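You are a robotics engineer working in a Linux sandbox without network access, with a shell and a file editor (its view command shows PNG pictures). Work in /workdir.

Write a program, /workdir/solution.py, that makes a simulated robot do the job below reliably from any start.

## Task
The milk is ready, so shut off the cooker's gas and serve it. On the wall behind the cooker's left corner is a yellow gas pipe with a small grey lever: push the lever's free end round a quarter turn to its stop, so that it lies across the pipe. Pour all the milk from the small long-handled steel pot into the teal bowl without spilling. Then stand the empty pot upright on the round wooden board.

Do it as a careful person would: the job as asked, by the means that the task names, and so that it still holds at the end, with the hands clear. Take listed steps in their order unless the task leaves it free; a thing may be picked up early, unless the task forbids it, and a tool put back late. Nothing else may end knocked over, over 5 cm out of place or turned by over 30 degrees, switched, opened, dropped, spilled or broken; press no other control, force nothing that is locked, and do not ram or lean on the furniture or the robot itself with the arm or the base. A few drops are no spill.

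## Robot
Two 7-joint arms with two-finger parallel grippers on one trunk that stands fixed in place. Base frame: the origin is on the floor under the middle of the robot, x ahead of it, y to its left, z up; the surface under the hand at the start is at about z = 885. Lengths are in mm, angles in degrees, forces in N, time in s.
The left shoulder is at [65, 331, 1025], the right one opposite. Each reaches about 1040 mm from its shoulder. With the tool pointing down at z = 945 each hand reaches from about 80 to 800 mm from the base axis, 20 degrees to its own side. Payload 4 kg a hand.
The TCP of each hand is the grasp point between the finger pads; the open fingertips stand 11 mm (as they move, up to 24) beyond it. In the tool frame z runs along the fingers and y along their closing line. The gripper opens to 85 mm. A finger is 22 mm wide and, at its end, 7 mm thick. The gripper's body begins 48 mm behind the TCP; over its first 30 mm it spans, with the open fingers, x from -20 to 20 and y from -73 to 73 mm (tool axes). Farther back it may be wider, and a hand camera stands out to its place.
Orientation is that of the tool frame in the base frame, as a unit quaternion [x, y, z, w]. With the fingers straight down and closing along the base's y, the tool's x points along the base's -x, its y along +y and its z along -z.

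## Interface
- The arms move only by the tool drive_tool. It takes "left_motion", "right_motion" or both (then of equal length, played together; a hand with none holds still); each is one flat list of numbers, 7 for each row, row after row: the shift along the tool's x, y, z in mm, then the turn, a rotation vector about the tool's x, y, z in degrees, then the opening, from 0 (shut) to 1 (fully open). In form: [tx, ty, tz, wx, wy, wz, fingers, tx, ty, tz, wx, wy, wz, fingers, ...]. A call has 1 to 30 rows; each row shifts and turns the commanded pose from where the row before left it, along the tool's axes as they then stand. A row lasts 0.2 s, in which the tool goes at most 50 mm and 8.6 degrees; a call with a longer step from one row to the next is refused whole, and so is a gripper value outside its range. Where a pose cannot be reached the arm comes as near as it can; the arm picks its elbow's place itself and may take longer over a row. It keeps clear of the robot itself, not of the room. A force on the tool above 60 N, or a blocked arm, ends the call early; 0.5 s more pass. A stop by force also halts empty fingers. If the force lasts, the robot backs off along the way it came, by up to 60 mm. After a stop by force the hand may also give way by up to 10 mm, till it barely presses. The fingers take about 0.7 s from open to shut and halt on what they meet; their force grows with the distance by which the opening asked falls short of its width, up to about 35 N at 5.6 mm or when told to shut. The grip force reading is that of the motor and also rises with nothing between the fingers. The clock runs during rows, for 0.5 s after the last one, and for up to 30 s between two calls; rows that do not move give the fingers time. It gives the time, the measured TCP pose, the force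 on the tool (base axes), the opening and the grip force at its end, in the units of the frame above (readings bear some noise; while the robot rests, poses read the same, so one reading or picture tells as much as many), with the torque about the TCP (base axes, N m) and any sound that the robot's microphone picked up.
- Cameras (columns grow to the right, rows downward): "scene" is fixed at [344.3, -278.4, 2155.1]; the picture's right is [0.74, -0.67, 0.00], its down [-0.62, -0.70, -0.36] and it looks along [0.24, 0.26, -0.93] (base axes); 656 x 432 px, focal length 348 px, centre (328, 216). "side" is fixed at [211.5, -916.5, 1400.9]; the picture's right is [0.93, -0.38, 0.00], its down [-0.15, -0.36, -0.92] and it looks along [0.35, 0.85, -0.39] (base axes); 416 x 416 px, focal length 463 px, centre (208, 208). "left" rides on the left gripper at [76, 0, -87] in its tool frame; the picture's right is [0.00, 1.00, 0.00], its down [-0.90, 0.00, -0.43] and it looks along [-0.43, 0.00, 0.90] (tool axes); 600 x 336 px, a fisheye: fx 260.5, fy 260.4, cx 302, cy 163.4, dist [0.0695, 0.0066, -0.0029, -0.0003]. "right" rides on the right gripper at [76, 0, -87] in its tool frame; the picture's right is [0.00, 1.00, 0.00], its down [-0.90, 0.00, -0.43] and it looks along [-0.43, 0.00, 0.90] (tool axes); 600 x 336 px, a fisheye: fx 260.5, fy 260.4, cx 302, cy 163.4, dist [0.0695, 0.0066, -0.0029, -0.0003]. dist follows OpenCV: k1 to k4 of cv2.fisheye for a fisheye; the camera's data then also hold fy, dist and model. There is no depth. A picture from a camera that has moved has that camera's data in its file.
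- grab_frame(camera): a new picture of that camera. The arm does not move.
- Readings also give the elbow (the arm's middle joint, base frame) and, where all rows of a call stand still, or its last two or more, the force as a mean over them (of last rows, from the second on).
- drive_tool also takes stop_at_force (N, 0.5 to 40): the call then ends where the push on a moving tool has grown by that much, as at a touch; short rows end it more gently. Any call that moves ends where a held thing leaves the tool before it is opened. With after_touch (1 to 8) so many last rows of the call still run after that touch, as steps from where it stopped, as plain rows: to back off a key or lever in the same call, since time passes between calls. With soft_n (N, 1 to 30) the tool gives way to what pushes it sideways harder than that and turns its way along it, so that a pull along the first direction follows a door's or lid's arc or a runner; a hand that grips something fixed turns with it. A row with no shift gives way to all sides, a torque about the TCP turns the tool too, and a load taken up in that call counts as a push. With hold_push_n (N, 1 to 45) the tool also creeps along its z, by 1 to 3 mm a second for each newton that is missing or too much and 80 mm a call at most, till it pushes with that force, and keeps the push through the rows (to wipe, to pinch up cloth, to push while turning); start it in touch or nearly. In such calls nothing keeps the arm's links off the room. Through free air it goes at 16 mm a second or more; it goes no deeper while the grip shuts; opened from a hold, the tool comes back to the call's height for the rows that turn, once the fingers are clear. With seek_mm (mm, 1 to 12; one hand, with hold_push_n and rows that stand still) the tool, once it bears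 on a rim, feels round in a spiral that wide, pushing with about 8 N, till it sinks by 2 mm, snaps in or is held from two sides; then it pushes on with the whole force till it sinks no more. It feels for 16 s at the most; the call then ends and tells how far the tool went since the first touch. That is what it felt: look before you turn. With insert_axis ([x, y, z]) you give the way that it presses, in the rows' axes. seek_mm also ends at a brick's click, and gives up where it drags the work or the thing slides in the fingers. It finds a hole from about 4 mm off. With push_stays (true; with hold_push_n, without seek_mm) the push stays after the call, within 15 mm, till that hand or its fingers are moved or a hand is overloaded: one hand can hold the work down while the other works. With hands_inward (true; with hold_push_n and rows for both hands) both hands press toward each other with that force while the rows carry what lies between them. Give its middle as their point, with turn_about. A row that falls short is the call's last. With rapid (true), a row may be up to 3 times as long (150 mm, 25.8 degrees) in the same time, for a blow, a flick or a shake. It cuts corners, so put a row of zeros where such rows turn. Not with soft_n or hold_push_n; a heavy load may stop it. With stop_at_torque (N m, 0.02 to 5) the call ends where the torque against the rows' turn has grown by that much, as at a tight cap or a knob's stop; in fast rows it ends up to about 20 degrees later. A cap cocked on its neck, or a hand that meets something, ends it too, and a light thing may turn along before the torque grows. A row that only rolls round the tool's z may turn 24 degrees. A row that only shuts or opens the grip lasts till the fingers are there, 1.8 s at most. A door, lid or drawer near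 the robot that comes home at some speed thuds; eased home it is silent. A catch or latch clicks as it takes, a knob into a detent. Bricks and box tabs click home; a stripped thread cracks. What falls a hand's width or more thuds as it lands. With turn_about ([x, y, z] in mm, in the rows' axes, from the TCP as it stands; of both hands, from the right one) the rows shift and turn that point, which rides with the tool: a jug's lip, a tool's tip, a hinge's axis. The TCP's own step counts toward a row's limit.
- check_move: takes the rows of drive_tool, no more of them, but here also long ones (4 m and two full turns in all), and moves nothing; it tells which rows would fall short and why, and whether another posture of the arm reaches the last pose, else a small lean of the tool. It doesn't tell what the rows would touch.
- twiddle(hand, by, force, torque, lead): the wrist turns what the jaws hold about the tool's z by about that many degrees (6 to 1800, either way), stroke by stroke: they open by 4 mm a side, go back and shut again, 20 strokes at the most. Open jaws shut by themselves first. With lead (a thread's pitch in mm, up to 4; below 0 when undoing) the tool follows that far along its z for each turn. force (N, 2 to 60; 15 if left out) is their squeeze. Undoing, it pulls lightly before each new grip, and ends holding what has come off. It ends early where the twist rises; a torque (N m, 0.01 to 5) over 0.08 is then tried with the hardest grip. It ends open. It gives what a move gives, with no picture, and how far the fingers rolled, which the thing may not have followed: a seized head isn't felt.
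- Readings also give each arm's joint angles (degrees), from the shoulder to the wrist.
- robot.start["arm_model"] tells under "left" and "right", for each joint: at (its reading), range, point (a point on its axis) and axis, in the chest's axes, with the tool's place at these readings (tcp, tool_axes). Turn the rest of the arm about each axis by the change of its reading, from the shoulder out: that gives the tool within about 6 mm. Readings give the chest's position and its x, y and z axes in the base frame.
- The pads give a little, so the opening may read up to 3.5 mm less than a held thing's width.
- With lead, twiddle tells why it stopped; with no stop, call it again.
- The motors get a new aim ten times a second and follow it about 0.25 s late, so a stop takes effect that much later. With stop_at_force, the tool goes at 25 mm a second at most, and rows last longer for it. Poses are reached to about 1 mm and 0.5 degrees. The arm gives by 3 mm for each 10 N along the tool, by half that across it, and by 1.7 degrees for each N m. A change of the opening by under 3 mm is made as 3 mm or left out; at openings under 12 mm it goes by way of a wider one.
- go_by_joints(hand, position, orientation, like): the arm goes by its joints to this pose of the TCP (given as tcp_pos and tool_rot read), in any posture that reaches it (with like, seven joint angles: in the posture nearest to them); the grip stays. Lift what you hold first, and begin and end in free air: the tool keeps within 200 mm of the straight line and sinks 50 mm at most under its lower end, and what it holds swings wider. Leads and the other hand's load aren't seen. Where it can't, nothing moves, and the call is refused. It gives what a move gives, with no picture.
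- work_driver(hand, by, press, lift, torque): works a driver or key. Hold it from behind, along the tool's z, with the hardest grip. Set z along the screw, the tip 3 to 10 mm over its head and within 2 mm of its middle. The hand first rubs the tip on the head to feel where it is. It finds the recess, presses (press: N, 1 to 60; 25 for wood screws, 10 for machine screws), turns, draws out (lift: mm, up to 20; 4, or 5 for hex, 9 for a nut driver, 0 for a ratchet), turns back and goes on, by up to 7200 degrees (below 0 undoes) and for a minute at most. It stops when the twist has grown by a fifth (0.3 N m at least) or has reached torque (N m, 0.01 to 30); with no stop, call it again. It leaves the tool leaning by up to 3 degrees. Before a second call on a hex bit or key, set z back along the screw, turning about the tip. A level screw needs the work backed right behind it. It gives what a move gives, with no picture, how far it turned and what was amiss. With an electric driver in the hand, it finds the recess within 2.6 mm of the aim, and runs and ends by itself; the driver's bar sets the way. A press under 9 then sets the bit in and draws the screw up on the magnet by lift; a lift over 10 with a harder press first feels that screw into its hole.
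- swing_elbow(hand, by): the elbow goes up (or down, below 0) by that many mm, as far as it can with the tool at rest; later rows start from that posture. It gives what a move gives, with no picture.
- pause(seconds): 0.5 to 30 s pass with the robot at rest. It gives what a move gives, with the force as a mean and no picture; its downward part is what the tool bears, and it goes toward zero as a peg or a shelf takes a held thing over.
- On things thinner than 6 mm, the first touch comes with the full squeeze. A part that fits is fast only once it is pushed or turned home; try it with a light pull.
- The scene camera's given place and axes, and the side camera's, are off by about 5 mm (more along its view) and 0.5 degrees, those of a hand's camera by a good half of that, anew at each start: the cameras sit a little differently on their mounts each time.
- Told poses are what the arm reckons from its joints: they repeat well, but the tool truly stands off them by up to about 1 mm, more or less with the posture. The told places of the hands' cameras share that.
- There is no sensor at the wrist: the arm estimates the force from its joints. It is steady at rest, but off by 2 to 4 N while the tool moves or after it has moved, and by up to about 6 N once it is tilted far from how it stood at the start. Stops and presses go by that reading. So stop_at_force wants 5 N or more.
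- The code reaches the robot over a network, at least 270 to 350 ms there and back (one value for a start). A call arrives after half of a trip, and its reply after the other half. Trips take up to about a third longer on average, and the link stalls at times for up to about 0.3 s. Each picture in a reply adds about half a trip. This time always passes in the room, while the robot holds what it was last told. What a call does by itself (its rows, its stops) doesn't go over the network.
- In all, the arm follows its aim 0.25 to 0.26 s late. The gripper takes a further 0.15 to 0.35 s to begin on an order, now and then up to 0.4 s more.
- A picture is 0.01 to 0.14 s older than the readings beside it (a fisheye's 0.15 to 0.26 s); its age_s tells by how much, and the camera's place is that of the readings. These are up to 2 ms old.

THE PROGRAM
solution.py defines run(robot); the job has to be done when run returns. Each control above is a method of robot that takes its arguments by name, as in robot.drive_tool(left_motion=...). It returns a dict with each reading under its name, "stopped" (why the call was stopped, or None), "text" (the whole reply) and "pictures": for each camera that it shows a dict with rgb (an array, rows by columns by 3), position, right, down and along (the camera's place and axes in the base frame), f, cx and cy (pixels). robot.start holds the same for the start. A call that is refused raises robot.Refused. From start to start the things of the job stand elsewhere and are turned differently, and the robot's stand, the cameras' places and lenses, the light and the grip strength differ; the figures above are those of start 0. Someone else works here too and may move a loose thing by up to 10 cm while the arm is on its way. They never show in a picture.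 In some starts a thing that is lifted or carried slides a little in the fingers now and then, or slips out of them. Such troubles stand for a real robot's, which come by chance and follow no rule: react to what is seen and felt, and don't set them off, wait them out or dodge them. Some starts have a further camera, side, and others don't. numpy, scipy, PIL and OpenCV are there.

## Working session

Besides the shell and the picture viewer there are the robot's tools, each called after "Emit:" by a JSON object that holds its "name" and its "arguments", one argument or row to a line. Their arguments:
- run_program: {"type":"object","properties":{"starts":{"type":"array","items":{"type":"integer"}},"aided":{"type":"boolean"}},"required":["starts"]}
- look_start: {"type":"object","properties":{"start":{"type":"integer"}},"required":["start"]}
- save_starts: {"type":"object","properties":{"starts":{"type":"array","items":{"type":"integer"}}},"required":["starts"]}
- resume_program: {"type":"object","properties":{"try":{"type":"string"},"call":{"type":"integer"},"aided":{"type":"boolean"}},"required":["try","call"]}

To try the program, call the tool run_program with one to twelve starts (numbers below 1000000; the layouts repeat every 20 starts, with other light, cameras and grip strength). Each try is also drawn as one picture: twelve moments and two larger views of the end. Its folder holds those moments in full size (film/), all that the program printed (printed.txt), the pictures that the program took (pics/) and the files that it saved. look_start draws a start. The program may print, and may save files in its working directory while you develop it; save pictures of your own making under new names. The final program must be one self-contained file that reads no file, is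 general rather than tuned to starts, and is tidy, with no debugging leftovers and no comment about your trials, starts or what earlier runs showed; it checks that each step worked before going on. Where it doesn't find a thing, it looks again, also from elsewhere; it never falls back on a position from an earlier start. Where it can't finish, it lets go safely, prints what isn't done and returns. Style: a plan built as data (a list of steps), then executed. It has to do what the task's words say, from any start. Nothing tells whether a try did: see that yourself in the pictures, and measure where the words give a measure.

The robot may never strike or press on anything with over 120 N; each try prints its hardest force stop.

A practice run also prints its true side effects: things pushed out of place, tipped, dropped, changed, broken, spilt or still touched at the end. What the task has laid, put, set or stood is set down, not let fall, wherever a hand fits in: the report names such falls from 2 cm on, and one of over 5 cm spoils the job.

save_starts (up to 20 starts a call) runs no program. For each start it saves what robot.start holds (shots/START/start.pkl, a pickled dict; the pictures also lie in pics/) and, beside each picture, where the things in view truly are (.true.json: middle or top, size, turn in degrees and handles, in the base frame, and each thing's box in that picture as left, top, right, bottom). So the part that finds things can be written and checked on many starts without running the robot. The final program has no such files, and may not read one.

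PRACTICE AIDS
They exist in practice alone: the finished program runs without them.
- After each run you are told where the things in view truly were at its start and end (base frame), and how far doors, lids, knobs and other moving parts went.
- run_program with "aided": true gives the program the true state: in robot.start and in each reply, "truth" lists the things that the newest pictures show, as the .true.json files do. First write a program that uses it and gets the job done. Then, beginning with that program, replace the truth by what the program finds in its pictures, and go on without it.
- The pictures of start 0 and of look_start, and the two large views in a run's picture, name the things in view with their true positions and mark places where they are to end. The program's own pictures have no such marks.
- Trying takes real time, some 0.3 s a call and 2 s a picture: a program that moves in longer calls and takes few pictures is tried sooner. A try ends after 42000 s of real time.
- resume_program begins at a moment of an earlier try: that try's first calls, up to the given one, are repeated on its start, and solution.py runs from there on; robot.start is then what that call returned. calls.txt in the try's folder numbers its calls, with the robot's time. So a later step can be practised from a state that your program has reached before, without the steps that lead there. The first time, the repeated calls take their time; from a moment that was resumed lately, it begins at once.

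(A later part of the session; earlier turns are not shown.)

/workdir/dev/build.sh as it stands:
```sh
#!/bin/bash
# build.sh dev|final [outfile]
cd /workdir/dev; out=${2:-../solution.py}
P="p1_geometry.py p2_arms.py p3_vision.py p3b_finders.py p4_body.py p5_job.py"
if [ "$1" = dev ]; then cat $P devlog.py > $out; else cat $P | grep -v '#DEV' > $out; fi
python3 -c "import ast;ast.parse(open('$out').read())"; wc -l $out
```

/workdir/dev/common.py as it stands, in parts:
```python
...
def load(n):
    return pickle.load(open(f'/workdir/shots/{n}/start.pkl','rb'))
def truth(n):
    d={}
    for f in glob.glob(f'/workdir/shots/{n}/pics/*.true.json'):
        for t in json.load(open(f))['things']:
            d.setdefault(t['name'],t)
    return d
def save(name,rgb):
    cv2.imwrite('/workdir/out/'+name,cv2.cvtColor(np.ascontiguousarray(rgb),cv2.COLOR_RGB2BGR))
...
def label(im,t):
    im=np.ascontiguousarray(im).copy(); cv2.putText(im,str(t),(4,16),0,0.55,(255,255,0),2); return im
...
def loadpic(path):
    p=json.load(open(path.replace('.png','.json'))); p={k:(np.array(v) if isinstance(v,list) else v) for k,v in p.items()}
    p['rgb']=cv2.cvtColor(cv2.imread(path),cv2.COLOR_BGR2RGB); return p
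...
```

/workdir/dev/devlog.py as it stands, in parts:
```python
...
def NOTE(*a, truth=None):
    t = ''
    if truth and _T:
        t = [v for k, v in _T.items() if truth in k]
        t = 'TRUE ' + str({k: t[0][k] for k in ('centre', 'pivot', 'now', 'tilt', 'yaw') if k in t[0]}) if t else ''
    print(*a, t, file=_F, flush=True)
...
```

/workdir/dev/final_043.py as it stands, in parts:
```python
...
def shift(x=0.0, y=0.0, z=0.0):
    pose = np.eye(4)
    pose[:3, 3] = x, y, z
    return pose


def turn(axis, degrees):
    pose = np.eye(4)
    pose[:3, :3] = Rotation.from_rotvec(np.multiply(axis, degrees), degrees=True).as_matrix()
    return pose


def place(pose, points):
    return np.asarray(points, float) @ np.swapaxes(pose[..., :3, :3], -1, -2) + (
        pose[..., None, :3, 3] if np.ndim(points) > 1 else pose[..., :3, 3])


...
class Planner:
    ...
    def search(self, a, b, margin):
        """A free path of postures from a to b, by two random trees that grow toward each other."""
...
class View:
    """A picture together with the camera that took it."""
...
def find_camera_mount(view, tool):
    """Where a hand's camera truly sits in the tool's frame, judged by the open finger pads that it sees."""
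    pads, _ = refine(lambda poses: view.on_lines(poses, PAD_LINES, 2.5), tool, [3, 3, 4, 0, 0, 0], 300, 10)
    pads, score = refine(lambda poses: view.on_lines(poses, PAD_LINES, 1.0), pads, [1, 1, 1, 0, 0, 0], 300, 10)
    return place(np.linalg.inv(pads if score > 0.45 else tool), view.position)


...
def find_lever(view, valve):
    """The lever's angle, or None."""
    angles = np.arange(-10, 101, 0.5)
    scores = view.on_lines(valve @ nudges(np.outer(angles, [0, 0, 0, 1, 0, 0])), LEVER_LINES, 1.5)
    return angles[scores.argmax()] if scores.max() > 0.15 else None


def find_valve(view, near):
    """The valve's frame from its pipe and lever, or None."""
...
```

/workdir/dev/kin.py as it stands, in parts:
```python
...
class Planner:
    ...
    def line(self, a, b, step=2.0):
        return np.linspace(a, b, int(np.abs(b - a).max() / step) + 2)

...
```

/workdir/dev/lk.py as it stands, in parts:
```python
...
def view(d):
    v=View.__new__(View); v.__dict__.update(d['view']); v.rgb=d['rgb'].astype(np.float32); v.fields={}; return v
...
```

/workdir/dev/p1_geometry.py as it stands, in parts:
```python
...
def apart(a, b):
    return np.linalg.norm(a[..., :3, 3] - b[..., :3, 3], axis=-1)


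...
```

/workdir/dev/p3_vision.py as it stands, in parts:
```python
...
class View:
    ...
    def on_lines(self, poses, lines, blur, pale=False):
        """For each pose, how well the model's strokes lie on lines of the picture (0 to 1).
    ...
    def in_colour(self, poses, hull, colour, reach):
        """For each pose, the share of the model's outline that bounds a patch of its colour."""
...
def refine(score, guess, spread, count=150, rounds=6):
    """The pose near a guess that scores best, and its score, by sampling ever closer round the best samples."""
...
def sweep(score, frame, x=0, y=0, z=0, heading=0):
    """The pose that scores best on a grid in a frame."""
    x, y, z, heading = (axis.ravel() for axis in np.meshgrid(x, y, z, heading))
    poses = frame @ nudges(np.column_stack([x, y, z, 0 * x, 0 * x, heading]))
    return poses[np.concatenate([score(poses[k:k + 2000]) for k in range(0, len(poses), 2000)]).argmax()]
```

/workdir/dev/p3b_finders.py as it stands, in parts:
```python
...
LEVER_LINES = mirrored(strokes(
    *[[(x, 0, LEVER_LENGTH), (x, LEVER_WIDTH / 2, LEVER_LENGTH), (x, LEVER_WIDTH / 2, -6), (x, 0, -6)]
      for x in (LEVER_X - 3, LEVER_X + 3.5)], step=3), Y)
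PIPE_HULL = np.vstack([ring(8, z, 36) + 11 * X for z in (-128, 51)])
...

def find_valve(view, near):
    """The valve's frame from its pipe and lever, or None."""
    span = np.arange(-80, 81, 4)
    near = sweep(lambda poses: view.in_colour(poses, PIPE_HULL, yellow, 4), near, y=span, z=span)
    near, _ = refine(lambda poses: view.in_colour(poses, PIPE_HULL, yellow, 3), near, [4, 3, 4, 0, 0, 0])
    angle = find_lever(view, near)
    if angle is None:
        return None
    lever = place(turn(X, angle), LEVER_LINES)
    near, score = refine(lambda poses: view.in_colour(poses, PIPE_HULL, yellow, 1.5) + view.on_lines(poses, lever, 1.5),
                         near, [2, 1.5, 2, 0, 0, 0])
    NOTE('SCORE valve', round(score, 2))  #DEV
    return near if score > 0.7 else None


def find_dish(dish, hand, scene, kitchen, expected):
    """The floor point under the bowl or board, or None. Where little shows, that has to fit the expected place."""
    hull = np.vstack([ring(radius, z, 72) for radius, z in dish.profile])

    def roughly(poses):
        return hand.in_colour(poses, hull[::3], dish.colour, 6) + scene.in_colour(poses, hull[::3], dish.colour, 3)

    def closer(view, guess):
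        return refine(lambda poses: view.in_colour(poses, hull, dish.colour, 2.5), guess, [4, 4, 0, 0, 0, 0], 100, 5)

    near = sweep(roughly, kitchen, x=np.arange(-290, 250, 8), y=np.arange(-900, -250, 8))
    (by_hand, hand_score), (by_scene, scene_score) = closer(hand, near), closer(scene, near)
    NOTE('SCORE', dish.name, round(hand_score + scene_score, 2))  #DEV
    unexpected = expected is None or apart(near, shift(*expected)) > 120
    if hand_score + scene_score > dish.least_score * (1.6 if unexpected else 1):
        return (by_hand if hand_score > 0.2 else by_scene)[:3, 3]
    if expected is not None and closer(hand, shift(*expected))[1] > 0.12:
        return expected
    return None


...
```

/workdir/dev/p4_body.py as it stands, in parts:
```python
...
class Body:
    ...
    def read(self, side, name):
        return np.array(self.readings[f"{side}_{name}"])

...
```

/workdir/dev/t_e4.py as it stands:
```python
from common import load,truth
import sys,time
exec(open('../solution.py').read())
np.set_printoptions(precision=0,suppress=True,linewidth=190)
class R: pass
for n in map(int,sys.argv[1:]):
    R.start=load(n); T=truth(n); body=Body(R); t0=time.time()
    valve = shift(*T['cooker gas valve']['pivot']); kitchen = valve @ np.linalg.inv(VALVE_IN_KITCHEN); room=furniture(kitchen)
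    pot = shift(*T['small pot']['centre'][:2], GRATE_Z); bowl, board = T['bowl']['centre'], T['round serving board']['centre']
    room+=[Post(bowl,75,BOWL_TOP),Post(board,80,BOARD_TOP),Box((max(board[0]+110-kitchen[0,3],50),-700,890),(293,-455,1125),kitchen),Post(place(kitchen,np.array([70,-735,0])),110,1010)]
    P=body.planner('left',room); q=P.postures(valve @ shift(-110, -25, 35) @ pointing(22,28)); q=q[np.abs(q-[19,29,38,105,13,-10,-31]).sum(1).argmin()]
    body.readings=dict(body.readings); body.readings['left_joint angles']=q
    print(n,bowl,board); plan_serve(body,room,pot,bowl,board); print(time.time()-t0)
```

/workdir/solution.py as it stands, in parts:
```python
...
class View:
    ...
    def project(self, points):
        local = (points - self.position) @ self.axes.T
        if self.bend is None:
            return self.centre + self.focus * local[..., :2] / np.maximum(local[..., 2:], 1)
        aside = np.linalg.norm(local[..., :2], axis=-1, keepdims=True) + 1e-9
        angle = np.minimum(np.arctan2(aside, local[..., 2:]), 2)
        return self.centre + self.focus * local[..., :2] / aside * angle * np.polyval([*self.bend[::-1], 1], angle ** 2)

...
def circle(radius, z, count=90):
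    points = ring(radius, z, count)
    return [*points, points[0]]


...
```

View /workdir/out/l151.png

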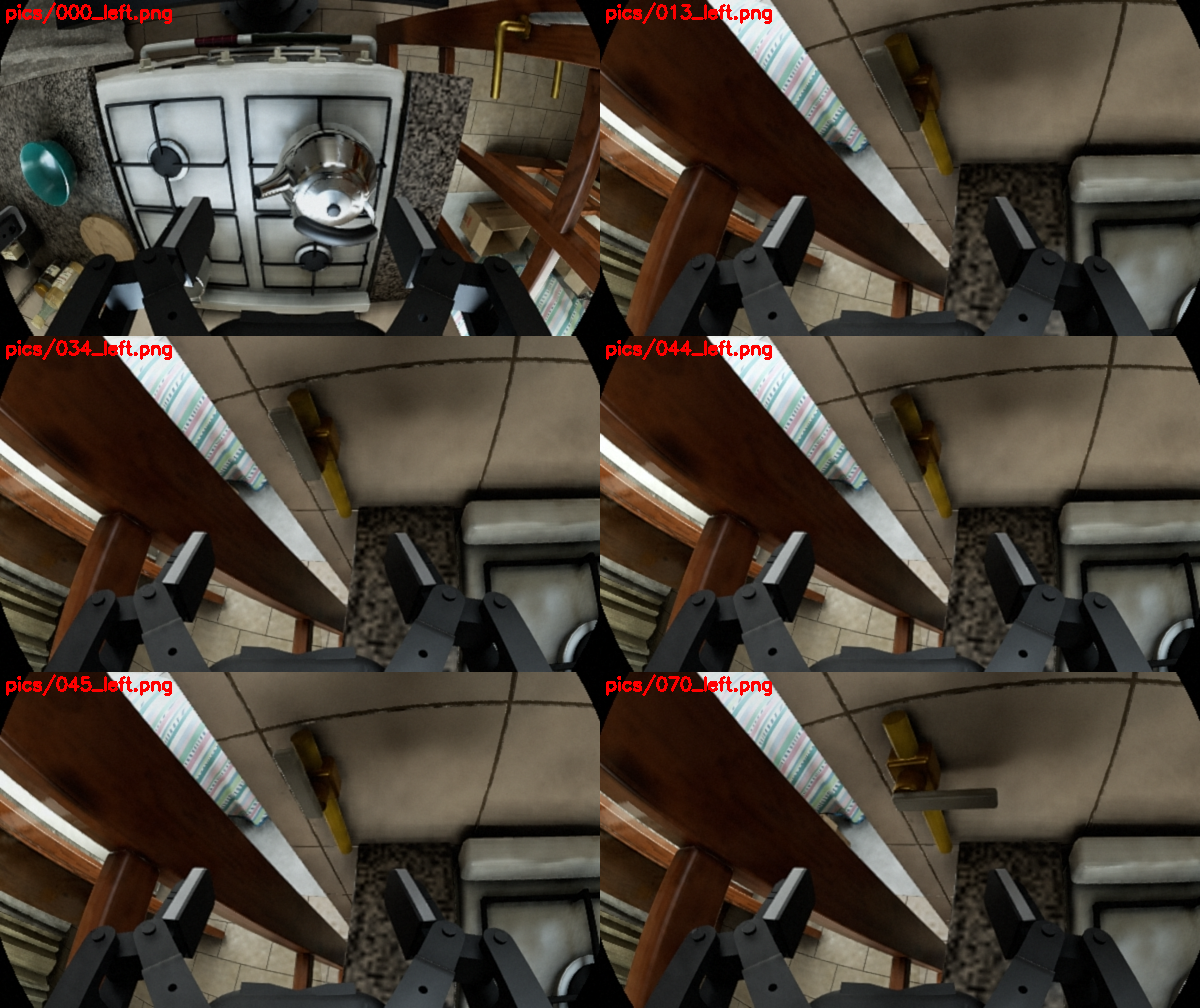

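```bash
cd /workdir/dev; cat common.py | head -60; cat ../runs/043_start151/pics/013_left.json; ls t_*valve* t_e4.py
```

```text
import pickle, json, glob, numpy as np, cv2
def load(n):
    return pickle.load(open(f'/workdir/shots/{n}/start.pkl','rb'))
def truth(n):
    d={}
    for f in glob.glob(f'/workdir/shots/{n}/pics/*.true.json'):
        for t in json.load(open(f))['things']:
            d.setdefault(t['name'],t)
    return d
def save(name,rgb):
    cv2.imwrite('/workdir/out/'+name,cv2.cvtColor(np.ascontiguousarray(rgb),cv2.COLOR_RGB2BGR))
def grid(ims,cols):
    h=max(i.shape[0] for i in ims); w=max(i.shape[1] for i in ims)
    rows=(len(ims)+cols-1)//cols
    G=np.zeros((rows*h,cols*w,3),np.uint8)
    for k,i in enumerate(ims):
        G[k//cols*h:k//cols*h+i.shape[0],k%cols*w:k%cols*w+i.shape[1]]=i
    return G
def up(im,s): return cv2.resize(im,None,fx=s,fy=s,interpolation=cv2.INTER_CUBIC)
def label(im,t):
    im=np.ascontiguousarray(im).copy(); cv2.putText(im,str(t),(4,16),0,0.55,(255,255,0),2); return im
def cam_axes(p): return np.array([p['right'],p['down'],p['along']],float)
def project(p,P):
    P=np.atleast_2d(np.asarray(P,float)); c=(P-np.asarray(p['position']))@cam_axes(p).T
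    if p.get('model')=='fisheye':
        r=np.hypot(c[:,0],c[:,1]); th=np.arctan2(r,c[:,2]); k=p['dist']; t2=th*th
        d=th*(1+t2*(k[0]+t2*(k[1]+t2*(k[2]+t2*k[3])))); s=d/np.maximum(r,1e-9)
        uv=np.c_[p['cx']+p['f']*c[:,0]*s,p['cy']+p['fy']*c[:,1]*s]; uv[th>1.45]=np.nan; return uv
    z=np.where(c[:,2]>1,c[:,2],np.nan)
    return np.c_[p['cx']+p['f']*c[:,0]/z,p['cy']+p['f']*c[:,1]/z]
def rays(p,uv):
    uv=np.atleast_2d(np.asarray(uv,float)); x=(uv[:,0]-p['cx'])/p['f']; y=(uv[:,1]-p['cy'])/p.get('fy',p['f'])
    if p.get('model')=='fisheye':
        d=np.hypot(x,y); th=d.copy(); k=p['dist']
        for _ in range(12):
            t2=th*th; th=d/(1+t2*(k[0]+t2*(k[1]+t2*(k[2]+t2*k[3]))))
        s=np.sin(th)/np.maximum(d,1e-9); c=np.c_[x*s,y*s,np.cos(th)]
    else: c=np.c_[x,y,np.ones(len(x))]
    r=c@cam_axes(p); return r/np.linalg.norm(r,axis=1,keepdims=True)
def hit(p,uv,val,ax=2):
    r=rays(p,uv); o=np.asarray(p['position']); return o+r*((val-o[ax])/r[:,ax])[:,None]
def tri(obs):
    A=np.zeros((3,3));b=np.zeros(3)
    for o,r in obs:
        M=np.eye(3)-np.outer(r,r);A+=M;b+=M@o
    X=np.linalg.solve(A,b)
    return X,[round(float(np.linalg.norm(np.cross(X-o,r))),1) for o,r in obs]
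def offset(n): 
    return np.array(truth(n)['cooker gas valve']['pivot'])-np.array([846,510,1020.])
def ortho(p,x0,x1,y0,y1,z,res=1.0):
    xs=np.arange(x1,x0,-res); ys=np.arange(y1,y0,-res)
    X,Y=np.meshgrid(xs,ys,indexing='ij')
    uv=np.nan_to_num(project(p,np.c_[X.ravel(),Y.ravel(),np.full(X.size,z)]),nan=-9).reshape(*X.shape,2).astype(np.float32)
    return cv2.remap(p['rgb'],uv[...,0],uv[...,1],cv2.INTER_CUBIC)
def loadpic(path):
    p=json.load(open(path.replace('.png','.json'))); p={k:(np.array(v) if isinstance(v,list) else v) for k,v in p.items()}
    p['rgb']=cv2.cvtColor(cv2.imread(path),cv2.COLOR_BGR2RGB); return p
def data(run): return pickle.load(open(glob.glob(f'/workdir/runs/{run}*/data.pkl')[0],'rb'))
{"position": [700.0, 391.3, 1157.7], "right": [0.1884, -0.9245, -0.3316], "down": [-0.8436, 0.0204, -0.5365], "along": [0.5027, 0.3808, -0.7761], "f": 260.5, "cx": 302.0, "cy": 163.4, "fy": 260.4, "dist": [0.0695, 0.0066, -0.0029, -0.0003], "model": "fisheye", "age_s": 0.249}t_e4.py
t_valveplan.py
```

```bash
cd /workdir/dev; cat > t_valve_all.py <<'E'
import sys,glob,re,pickle,importlib.util,numpy as np
from multiprocessing import Pool
from common import *
spec=importlib.util.spec_from_file_location('S',sys.argv[1]); S=importlib.util.module_from_spec(spec); spec.loader.exec_module(S)
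s0=load(0); p=s0['pictures']['left']
T0=S.shift(*s0['left_tcp_pos']); T0[:3,:3]=S.Rotation.from_quat(s0['left_tool_rot']).as_matrix()
def campose(p):
    C=S.shift(*p['position']); C[:3,:3]=S.Rotation.from_matrix(np.array([p['right'],p['down'],p['along']]).T).as_matrix(); return C
CAM=np.linalg.inv(T0)@campose(p)
def tool(p): return campose(p)@np.linalg.inv(CAM)
def one(d):
    n=int(re.search(r'start(\d+)',d).group(1)); piv=np.array(truth(n%20)['cooker gas valve']['pivot'])
    fs=sorted(glob.glob(d+'/pics/*_left.png'))
    if len(fs)<2: return []
    p0=loadpic(fs[0]); mount=S.find_camera_mount(S.View(p0),tool(p0))
    out=[]
    for f in fs[1:]:
        p=loadpic(f); v=S.View(p,S.shift(*(S.place(tool(p),mount)-p['position'])))
        if np.linalg.norm(v.position-piv)>350: continue
        val=S.find_valve(v,S.shift(*piv)@S.shift(*np.random.default_rng(n).normal(size=2)*2,0))
        out.append((d.split('/')[-1],f[-12:-9],(mount-CAM[:3,3]).round(1),None if val is None else (val[:3,3]-piv).round(1),None if val is None else S.find_lever(v,val)))
    return out
if __name__=='__main__':
    ds=sorted(sum((glob.glob(f'/workdir/runs/{a}*') for a in sys.argv[2:]),[]))
    with Pool(8) as P: R=sum(P.map(one,ds),[])
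    pickle.dump(R,open('/workdir/out/valves.pkl','wb'))
    for r in R: print(*r)
E
nproc; time python3 t_valve_all.py final_043.py 043 042
```

```text
2
042_start120 019 [-2.3 -0.8  1. ] [ 1.9  1.2 -0.9] -0.5
042_start120 043 [-2.3 -0.8  1. ] [ 0.9  1.  -0.5] 91.5
042_start121 014 [ 2.3 -1.8 -3.5] [-1.9 -2.5 -0.9] 0.0
042_start121 042 [ 2.3 -1.8 -3.5] [-0.8 -2.  -1.8] 90.0
042_start122 019 [-4.7  1.3 -0.7] [-0.8 -0.4  0.2] 0.0
042_start122 046 [-4.7  1.3 -0.7] [-1.1 -0.3  0.3] 90.5
042_start123 020 [ 1.2 -0.4 -2.1] [-1.2  0.8 -1. ] 0.0
042_start123 046 [ 1.2 -0.4 -2.1] [-1.5  0.8 -0.9] 84.5
042_start123 056 [ 1.2 -0.4 -2.1] [-1.4  0.7 -1. ] 90.0
042_start125 021 [-1.5 -1.8  1.4] [ 1.3 -1.  -1.5] 0.0
042_start125 046 [-1.5 -1.8  1.4] [ 1.  -0.9 -1. ] 86.0
042_start125 057 [-1.5 -1.8  1.4] [ 0.5 -1.  -0.9] 90.5
042_start126 019 [ 0.9 -1.9  1.2] [-1.3 -3.8  1.5] -0.5
042_start126 047 [ 0.9 -1.9  1.2] [-1.7 -3.9  1.9] 89.5
042_start127 014 [ 0.6 -1.4 -3.2] [-0.6  1.4 -2.6] 0.0
042_start127 042 [ 0.6 -1.4 -3.2] [-0.8  1.5 -2.3] 90.0
042_start132 018 [ 0.3 -1.  -0.6] [ 2.9  0.5 -2.5] -0.5
042_start132 043 [ 0.3 -1.  -0.6] [ 2.7  0.6 -2.1] 91.5
042_start133 013 [ 1.5 -1.1 -2.9] [-0.5  1.6 -1.3] 0.0
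042_start133 038 [ 1.5 -1.1 -2.9] [-0.3  1.8 -1.8] 91.0
042_start134 014 [-0.6 -0.6 -7.2] [-0.   1.1 -1.1] 0.0
042_start134 039 [-0.6 -0.6 -7.2] [-0.1  1.  -0.7] 90.5
042_start136 023 [-0.3 -3.4 -0.2] [-0.5  0.4 -1.3] 0.0
042_start136 052 [-0.3 -3.4 -0.2] [-0.3  0.7 -1.6] 90.5
042_start137 013 [-2.3 -1.4 -1. ] [-0.9 -0.4 -1.1] 1.0
042_start137 038 [-2.3 -1.4 -1. ] [-0.8 -0.1 -1. ] 91.0
043_start140 017 [-0.7 -1.5 -1.6] [ 0.9 -2.1  0.1] 0.0
043_start140 046 [-0.7 -1.5 -1.6] [ 1.  -2.   0.3] 90.5
043_start142 017 [-0.9  0.9 -5.2] [-1.2 -0.3 -2.1] -0.5
043_start142 042 [-0.9  0.9 -5.2] [-0.8 -0.1 -1.7] 91.0
043_start143 018 [ 1.   0.7 -0.7] [-1.1  1.6 -0.6] 0.0
043_start143 043 [ 1.   0.7 -0.7] [-0.7  2.  -0.8] 90.0
043_start144 013 [ 0.   0.7 -0.5] [ 1.5 -1.2 -1. ] -0.5
043_start144 038 [ 0.   0.7 -0.5] [ 1.2 -1.5 -1. ] 91.0
043_start145 021 [ 1.  -3.4 -6.6] [-0.4  0.4 -1.1] 0.0
043_start145 049 [ 1.  -3.4 -6.6] [-0.4  1.  -1. ] 89.5
043_start148 015 [ 2.5 -0.8 -0.4] [-1.4 -1.  -1.3] 1.0
043_start148 039 [ 2.5 -0.8 -0.4] [-1.4 -1.1 -1.1] 85.5
043_start148 049 [ 2.5 -0.8 -0.4] [-1.5 -1.5 -1.3] 89.0
043_start149 021 [-1.8  0.5  2.6] [-0.5  1.7 -0.5] -0.5
043_start149 045 [-1.8  0.5  2.6] [-0.7  1.9 -0.4] 80.0
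043_start149 055 [-1.8  0.5  2.6] [-0.2  2.  -0.6] 90.5
043_start150 019 [-3.2 -0.8  2. ] [-1.   0.6 -1.3] 0.0
043_start150 047 [-3.2 -0.8  2. ] [-0.5  0.8 -1.3] 90.5
043_start151 013 [-2.8  1.  -3.7] [ 0.9 -0.7 -0.7] 0.0
043_start151 034 [-2.8  1.  -3.7] [ 1.3 -0.  -1.6] 0.5
043_start151 044 [-2.8  1.  -3.7] [ 2.1  0.2 -2.3] 0.5
043_start151 045 [-2.8  1.  -3.7] [  6.3   1.9 -10.1] -0.5
043_start151 070 [-2.8  1.  -3.7] [ 1.4  0.  -1. ] 90.5
043_start153 013 [-0.7  1.1  2.6] [-0.4 -1.1  0.5] -0.5
043_start153 038 [-0.7  1.1  2.6] [-1.  -1.3  1.1] 90.5
043_start156 029 [-2.2 -0.5  4.1] [-1.1  0.6 -0. ] 0.0
043_start156 054 [-2.2 -0.5  4.1] [-0.6  1.  -0.7] 90.5
043_start158 013 [-4.2 -1.2 -2.1] [ 2.3  0.6 -0.5] -0.5
043_start158 043 [-4.2 -1.2 -2.1] [1.8 0.4 0.1] 91.0
real	0m8.377s
user	0m12.941s
sys	0m1.756s
```

```bash
cd /workdir/dev; cat > t_valve_stab.py <<'E'
import sys,glob,re,pickle,importlib.util,numpy as np,os
os.environ['OMP_NUM_THREADS']='1'
from multiprocessing import Pool
from common import *
spec=importlib.util.spec_from_file_location('S',sys.argv[1]); S=importlib.util.module_from_spec(spec); spec.loader.exec_module(S)
s0=load(0); p=s0['pictures']['left']
T0=S.shift(*s0['left_tcp_pos']); T0[:3,:3]=S.Rotation.from_quat(s0['left_tool_rot']).as_matrix()
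def campose(p):
    C=S.shift(*p['position']); C[:3,:3]=S.Rotation.from_matrix(np.array([p['right'],p['down'],p['along']]).T).as_matrix(); return C
CAM=np.linalg.inv(T0)@campose(p)
def tool(p): return campose(p)@np.linalg.inv(CAM)
N=int(sys.argv[2])
def views(d):
    n=int(re.search(r'start(\d+)',d).group(1)); piv=np.array(truth(n%20)['cooker gas valve']['pivot'])
    fs=sorted(glob.glob(d+'/pics/*_left.png'))
    if len(fs)<2: return
    p0=loadpic(fs[0]); mount=S.find_camera_mount(S.View(p0),tool(p0))
    for f in fs[1:]:
        p=loadpic(f); v=S.View(p,S.shift(*(S.place(tool(p),mount)-p['position'])))
        if np.linalg.norm(v.position-piv)>350: continue
        yield f,v,piv
def one(d):
    out=[]
    for f,v,piv in views(d):
        rng=np.random.default_rng(1); E=[]
        for k in range(N):
            g=S.shift(*piv)@S.shift(*rng.normal(size=2)*[3,4],0)@S.turn(S.Z,rng.normal()*0.3)
            val=S.find_valve(v,g)
            E.append([np.nan]*4 if val is None else [*(val[:3,3]-piv),S.find_lever(v,val)])
        out.append((d.split('/')[-1],f[-12:-9],np.array(E,float)))
    return out
if __name__=='__main__':
    ds=sorted(sum((glob.glob(f'/workdir/runs/{a}*') for a in sys.argv[3:]),[]))
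    with Pool(2) as P: R=sum(P.map(one,ds),[])
    A=np.vstack([r[2] for r in R]); e=np.linalg.norm(A[:,:3],axis=1)
    for r in R:
        ee=np.linalg.norm(r[2][:,:3],axis=1)
        if not (ee.max()<6): print(r[0],r[1],'n>6:',(~(ee<6)).sum(),'worst',r[2][np.argmax(ee)].round(1),'median',np.median(r[2],0).round(1))
    print(len(R),'pictures',len(A),'fits; none',np.isnan(e).sum(),'>6mm',(e>6).sum(),'>9mm',(e>9).sum(),'mean',np.nanmean(A[:,:3],0).round(2),'sd',np.nanstd(A[:,:3],0).round(2))
E
time python3 t_valve_stab.py final_043.py 10 043 042 036 035 034 032
```

```text
032_start71 018 n>6: 1 worst [-8.7 -4.4 19.9  1. ] median [ 1.6  0.5 -0.2  0. ]
036_start111 013 n>6: 1 worst [-9.  -4.3 17.4  2. ] median [ 0.5  0.5 -0.5 -0.5]
042_start132 018 n>6: 1 worst [nan nan nan nan] median [nan nan nan nan]
043_start140 017 n>6: 1 worst [-7.2 -6.5 16.3  1.5] median [ 1.  -2.1  0.   0. ]
043_start151 013 n>6: 1 worst [-9.5 -4.7 17.4  0.5] median [ 0.9 -0.8 -0.7  0. ]
043_start151 045 n>6: 9 worst [  6.4   1.9 -10.2  -0.5] median [  6.3   1.8 -10.   -0.5]
139 pictures 1390 fits; none 1 >6mm 13 >9mm 13 mean [-0.12  0.08 -0.9 ] sd [1.39 1.46 1.47]
real	1m21.318s
user	2m24.373s
sys	0m11.756s
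```

```bash
cd /workdir/dev; python3 - <<'E'
s=open('p3b_finders.py').read()
i=s.index('def find_valve'); j=s.index('def find_dish')
print(s[i:j])
new='''def find_valve(view, near):
    """The valve's frame from its pipe and lever, or None.

    The pipe alone tells little of its distance, so the fit starts from several places along the line of sight."""
    def with_lever(guess):
        angle = find_lever(view, guess)
        if angle is None:
            return guess, 0
        lever = place(turn(X, angle), LEVER_LINES)
        return refine(lambda poses: view.in_colour(poses, PIPE_HULL, yellow, 1.5) + view.on_lines(poses, lever, 1.5),
                      guess, [2, 1.5, 2, 0, 0, 0])

    span = np.arange(-80, 81, 4)
    near = sweep(lambda poses: view.in_colour(poses, PIPE_HULL, yellow, 4), near, y=span, z=span)
    near, _ = refine(lambda poses: view.in_colour(poses, PIPE_HULL, yellow, 3), near, [4, 3, 4, 0, 0, 0])
    sight = near[:3, 3] - view.position
    near, score = max((with_lever(shift(*share * sight) @ near) for share in np.linspace(-0.12, 0.12, 7)),
                      key=lambda option: option[1])
    NOTE('SCORE valve', round(score, 2))  #DEV
    return near if score > 0.7 else None


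'''
open('p3b_finders.py','w').write(s[:i]+new+s[j:])
E
./build.sh final /workdir/dev/cand.py; time python3 t_valve_stab.py cand.py 10 043 042 036 035 034 032
```

```text
def find_valve(view, near):
    """The valve's frame from its pipe and lever, or None."""
    span = np.arange(-80, 81, 4)
    near = sweep(lambda poses: view.in_colour(poses, PIPE_HULL, yellow, 4), near, y=span, z=span)
    near, _ = refine(lambda poses: view.in_colour(poses, PIPE_HULL, yellow, 3), near, [4, 3, 4, 0, 0, 0])
    angle = find_lever(view, near)
    if angle is None:
        return None
    lever = place(turn(X, angle), LEVER_LINES)
    near, score = refine(lambda poses: view.in_colour(poses, PIPE_HULL, yellow, 1.5) + view.on_lines(poses, lever, 1.5),
                         near, [2, 1.5, 2, 0, 0, 0])
    NOTE('SCORE valve', round(score, 2))  #DEV
    return near if score > 0.7 else None



1246 /workdir/dev/cand.py
043_start151 045 n>6: 9 worst [  6.3   1.9 -10.1  -0.5] median [ 6.2  1.8 -9.9 -0.5]
139 pictures 1390 fits; none 0 >6mm 9 >9mm 9 mean [-0.13  0.09 -0.94] sd [1.31 1.44 1.06]
real	5m0.833s
user	9m14.844s
sys	0m35.165s
```

```bash
cd /workdir/dev; cmp ../solution.py final_043.py && echo "solution.py == final_043"; cat > t_v151.py <<'E'
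import sys
sys.argv=['x','cand.py','1']
exec(open('t_valve_stab.py').read().split("def one")[0])
tiles=[]
for f,v,piv in views('/workdir/runs/043_start151'):
    lever=S.place(S.turn(S.X,0),S.LEVER_LINES)
    print(f[-12:])
    for name,off in (('true',[1,0,-1]),('far',[6.3,1.9,-10.1]),('near',[-9.5,-4.7,17.4])):
        sc=lambda poses: v.in_colour(poses,S.PIPE_HULL,S.yellow,1.5)+v.on_lines(poses,lever,1.5)
        P,s=S.refine(sc,S.shift(*(piv+off)),[.7,.7,.7,0,0,0])
        print('  ',name,(P[:3,3]-piv).round(1),round(s,3),'pipe',v.in_colour(P[None],S.PIPE_HULL,S.yellow,1.5).round(2),'lever',v.on_lines(P[None],lever,1.5).round(2))
        if '045' in f:
            im=up(np.clip(v.rgb*1.6,0,255).astype(np.uint8),4)
            for a,b in S.place(P,lever): cv2.line(im,tuple(((v.project(a)+.5)*4).astype(int)),tuple(((v.project(b)+.5)*4).astype(int)),(255,0,0),1)
            for q in v.project(S.place(P,S.PIPE_HULL)): cv2.circle(im,tuple(((q+.5)*4).astype(int)),1,(0,255,255),-1)
            tiles.append(label(im[160:760,1020:1480],name))
save('o.png',np.hstack(tiles))
E
python3 t_v151.py
```

```text
solution.py == final_043
013_left.png
   true [ 1.  -0.7 -0.8] 1.029 pipe [0.74] lever [0.29]
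   far [ 5.   0.8 -7.6] 0.807 pipe [0.56] lever [0.25]
   near [-9.5 -4.7 17.4] 0.779 pipe [0.47] lever [0.31]
034_left.png
   true [ 1.4 -0.  -1.5] 0.901 pipe [0.61] lever [0.29]
   far [ 4.4  1.3 -7. ] 0.82 pipe [0.54] lever [0.28]
   near [-10.6  -5.2  20.5] 0.723 pipe [0.47] lever [0.26]
044_left.png
   true [ 2.1  0.2 -2.3] 0.845 pipe [0.56] lever [0.28]
   far [ 5.3  1.5 -8. ] 0.809 pipe [0.54] lever [0.27]
   near [-2.2 -1.3  5.2] 0.742 pipe [0.48] lever [0.26]
045_left.png
   true [ 1.7  0.2 -1.7] 0.812 pipe [0.53] lever [0.28]
   far [  6.3   1.9 -10. ] 0.819 pipe [0.56] lever [0.26]
   near [-11.5  -5.9  22.9] 0.726 pipe [0.45] lever [0.28]
070_left.png
   true [ 1.1 -0.  -0.9] 0.895 pipe [0.77] lever [0.13]
   far [  6.3   2.5 -10.5] 0.663 pipe [0.59] lever [0.07]
   near [-7.8 -4.  15.9] 0.678 pipe [0.46] lever [0.21]
```

View /workdir/out/o.png

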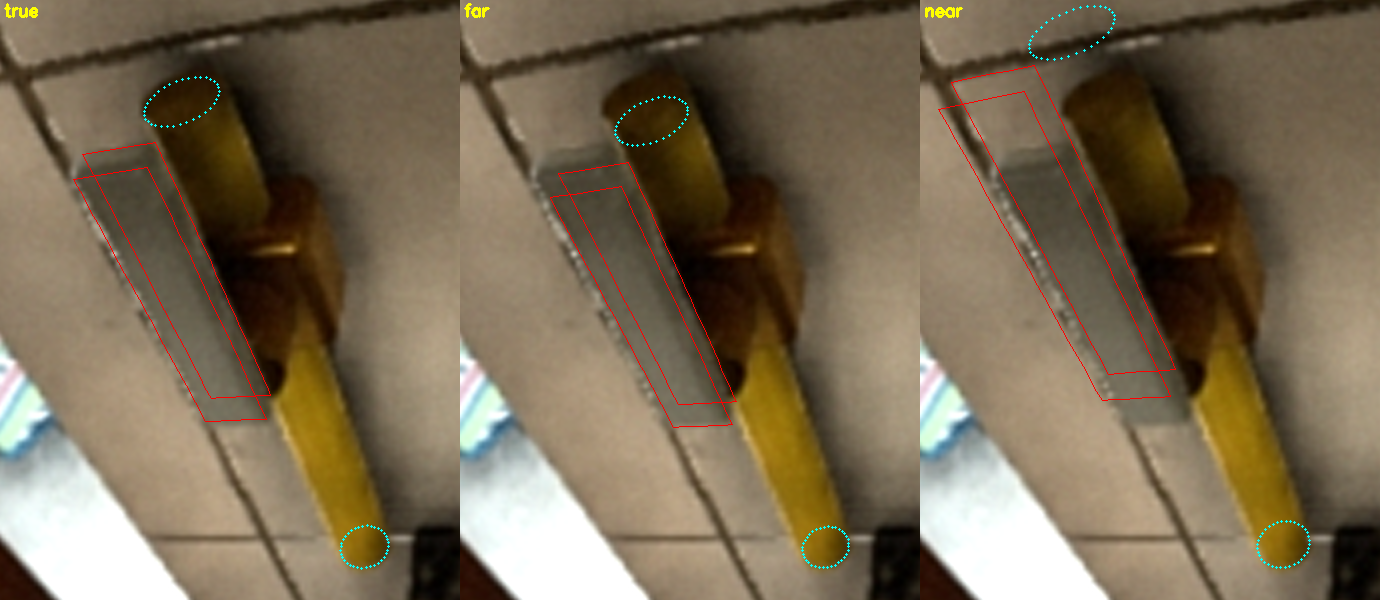

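```bash
cd /workdir/dev; python3 - <<'E'
s=open('p3b_finders.py').read()
i=s.index('def find_valve'); j=s.index('def find_dish')
new='''def find_valve(view, expected):
    """The valve's frame from its pipe and lever, or None.

    The pipe alone tells little of its distance, so the fit starts from several places along the line of sight."""
    def with_lever(guess):
        angle = find_lever(view, guess)
        if angle is None:
            return guess, 0
        lever = place(turn(X, angle), LEVER_LINES)
        return refine(lambda poses: view.in_colour(poses, PIPE_HULL, yellow, 1.5) + view.on_lines(poses, lever, 1.5),
                      guess, [2, 1.5, 2, 0, 0, 0])

    span = np.arange(-80, 81, 4)
    near = sweep(lambda poses: view.in_colour(poses, PIPE_HULL, yellow, 4), expected, y=span, z=span)
    near, _ = refine(lambda poses: view.in_colour(poses, PIPE_HULL, yellow, 3), near, [4, 3, 4, 0, 0, 0])
    sight = near[:3, 3] - view.position
    valve, score = max((with_lever(shift(*share * sight) @ near) for share in np.linspace(-0.12, 0.12, 7)),
                       key=lambda option: option[1] - 0.005 * apart(option[0], expected))
    NOTE('SCORE valve', round(score, 2))  #DEV
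    return valve if score > 0.7 else None


'''
open('p3b_finders.py','w').write(s[:i]+new+s[j:])
E
./build.sh final /workdir/dev/cand.py; time python3 t_valve_stab.py cand.py 6 043 042 037 036 035 034 033 032 027 026
```

```text
1246 /workdir/dev/cand.py
174 pictures 1044 fits; none 0 >6mm 0 >9mm 0 mean [-0.15  0.05 -0.9 ] sd [1.21 1.36 0.81]
real	3m52.537s
user	6m46.491s
sys	0m23.051s
```

```bash
cd /workdir/dev; ./build.sh final; cp ../solution.py final_044.py; awk 'length>120' ../solution.py; grep -cE 'NOTE|LOG|DEV' ../solution.py; diff final_043.py final_044.py | wc -l
```

```text
1246 ../solution.py
0
33
```

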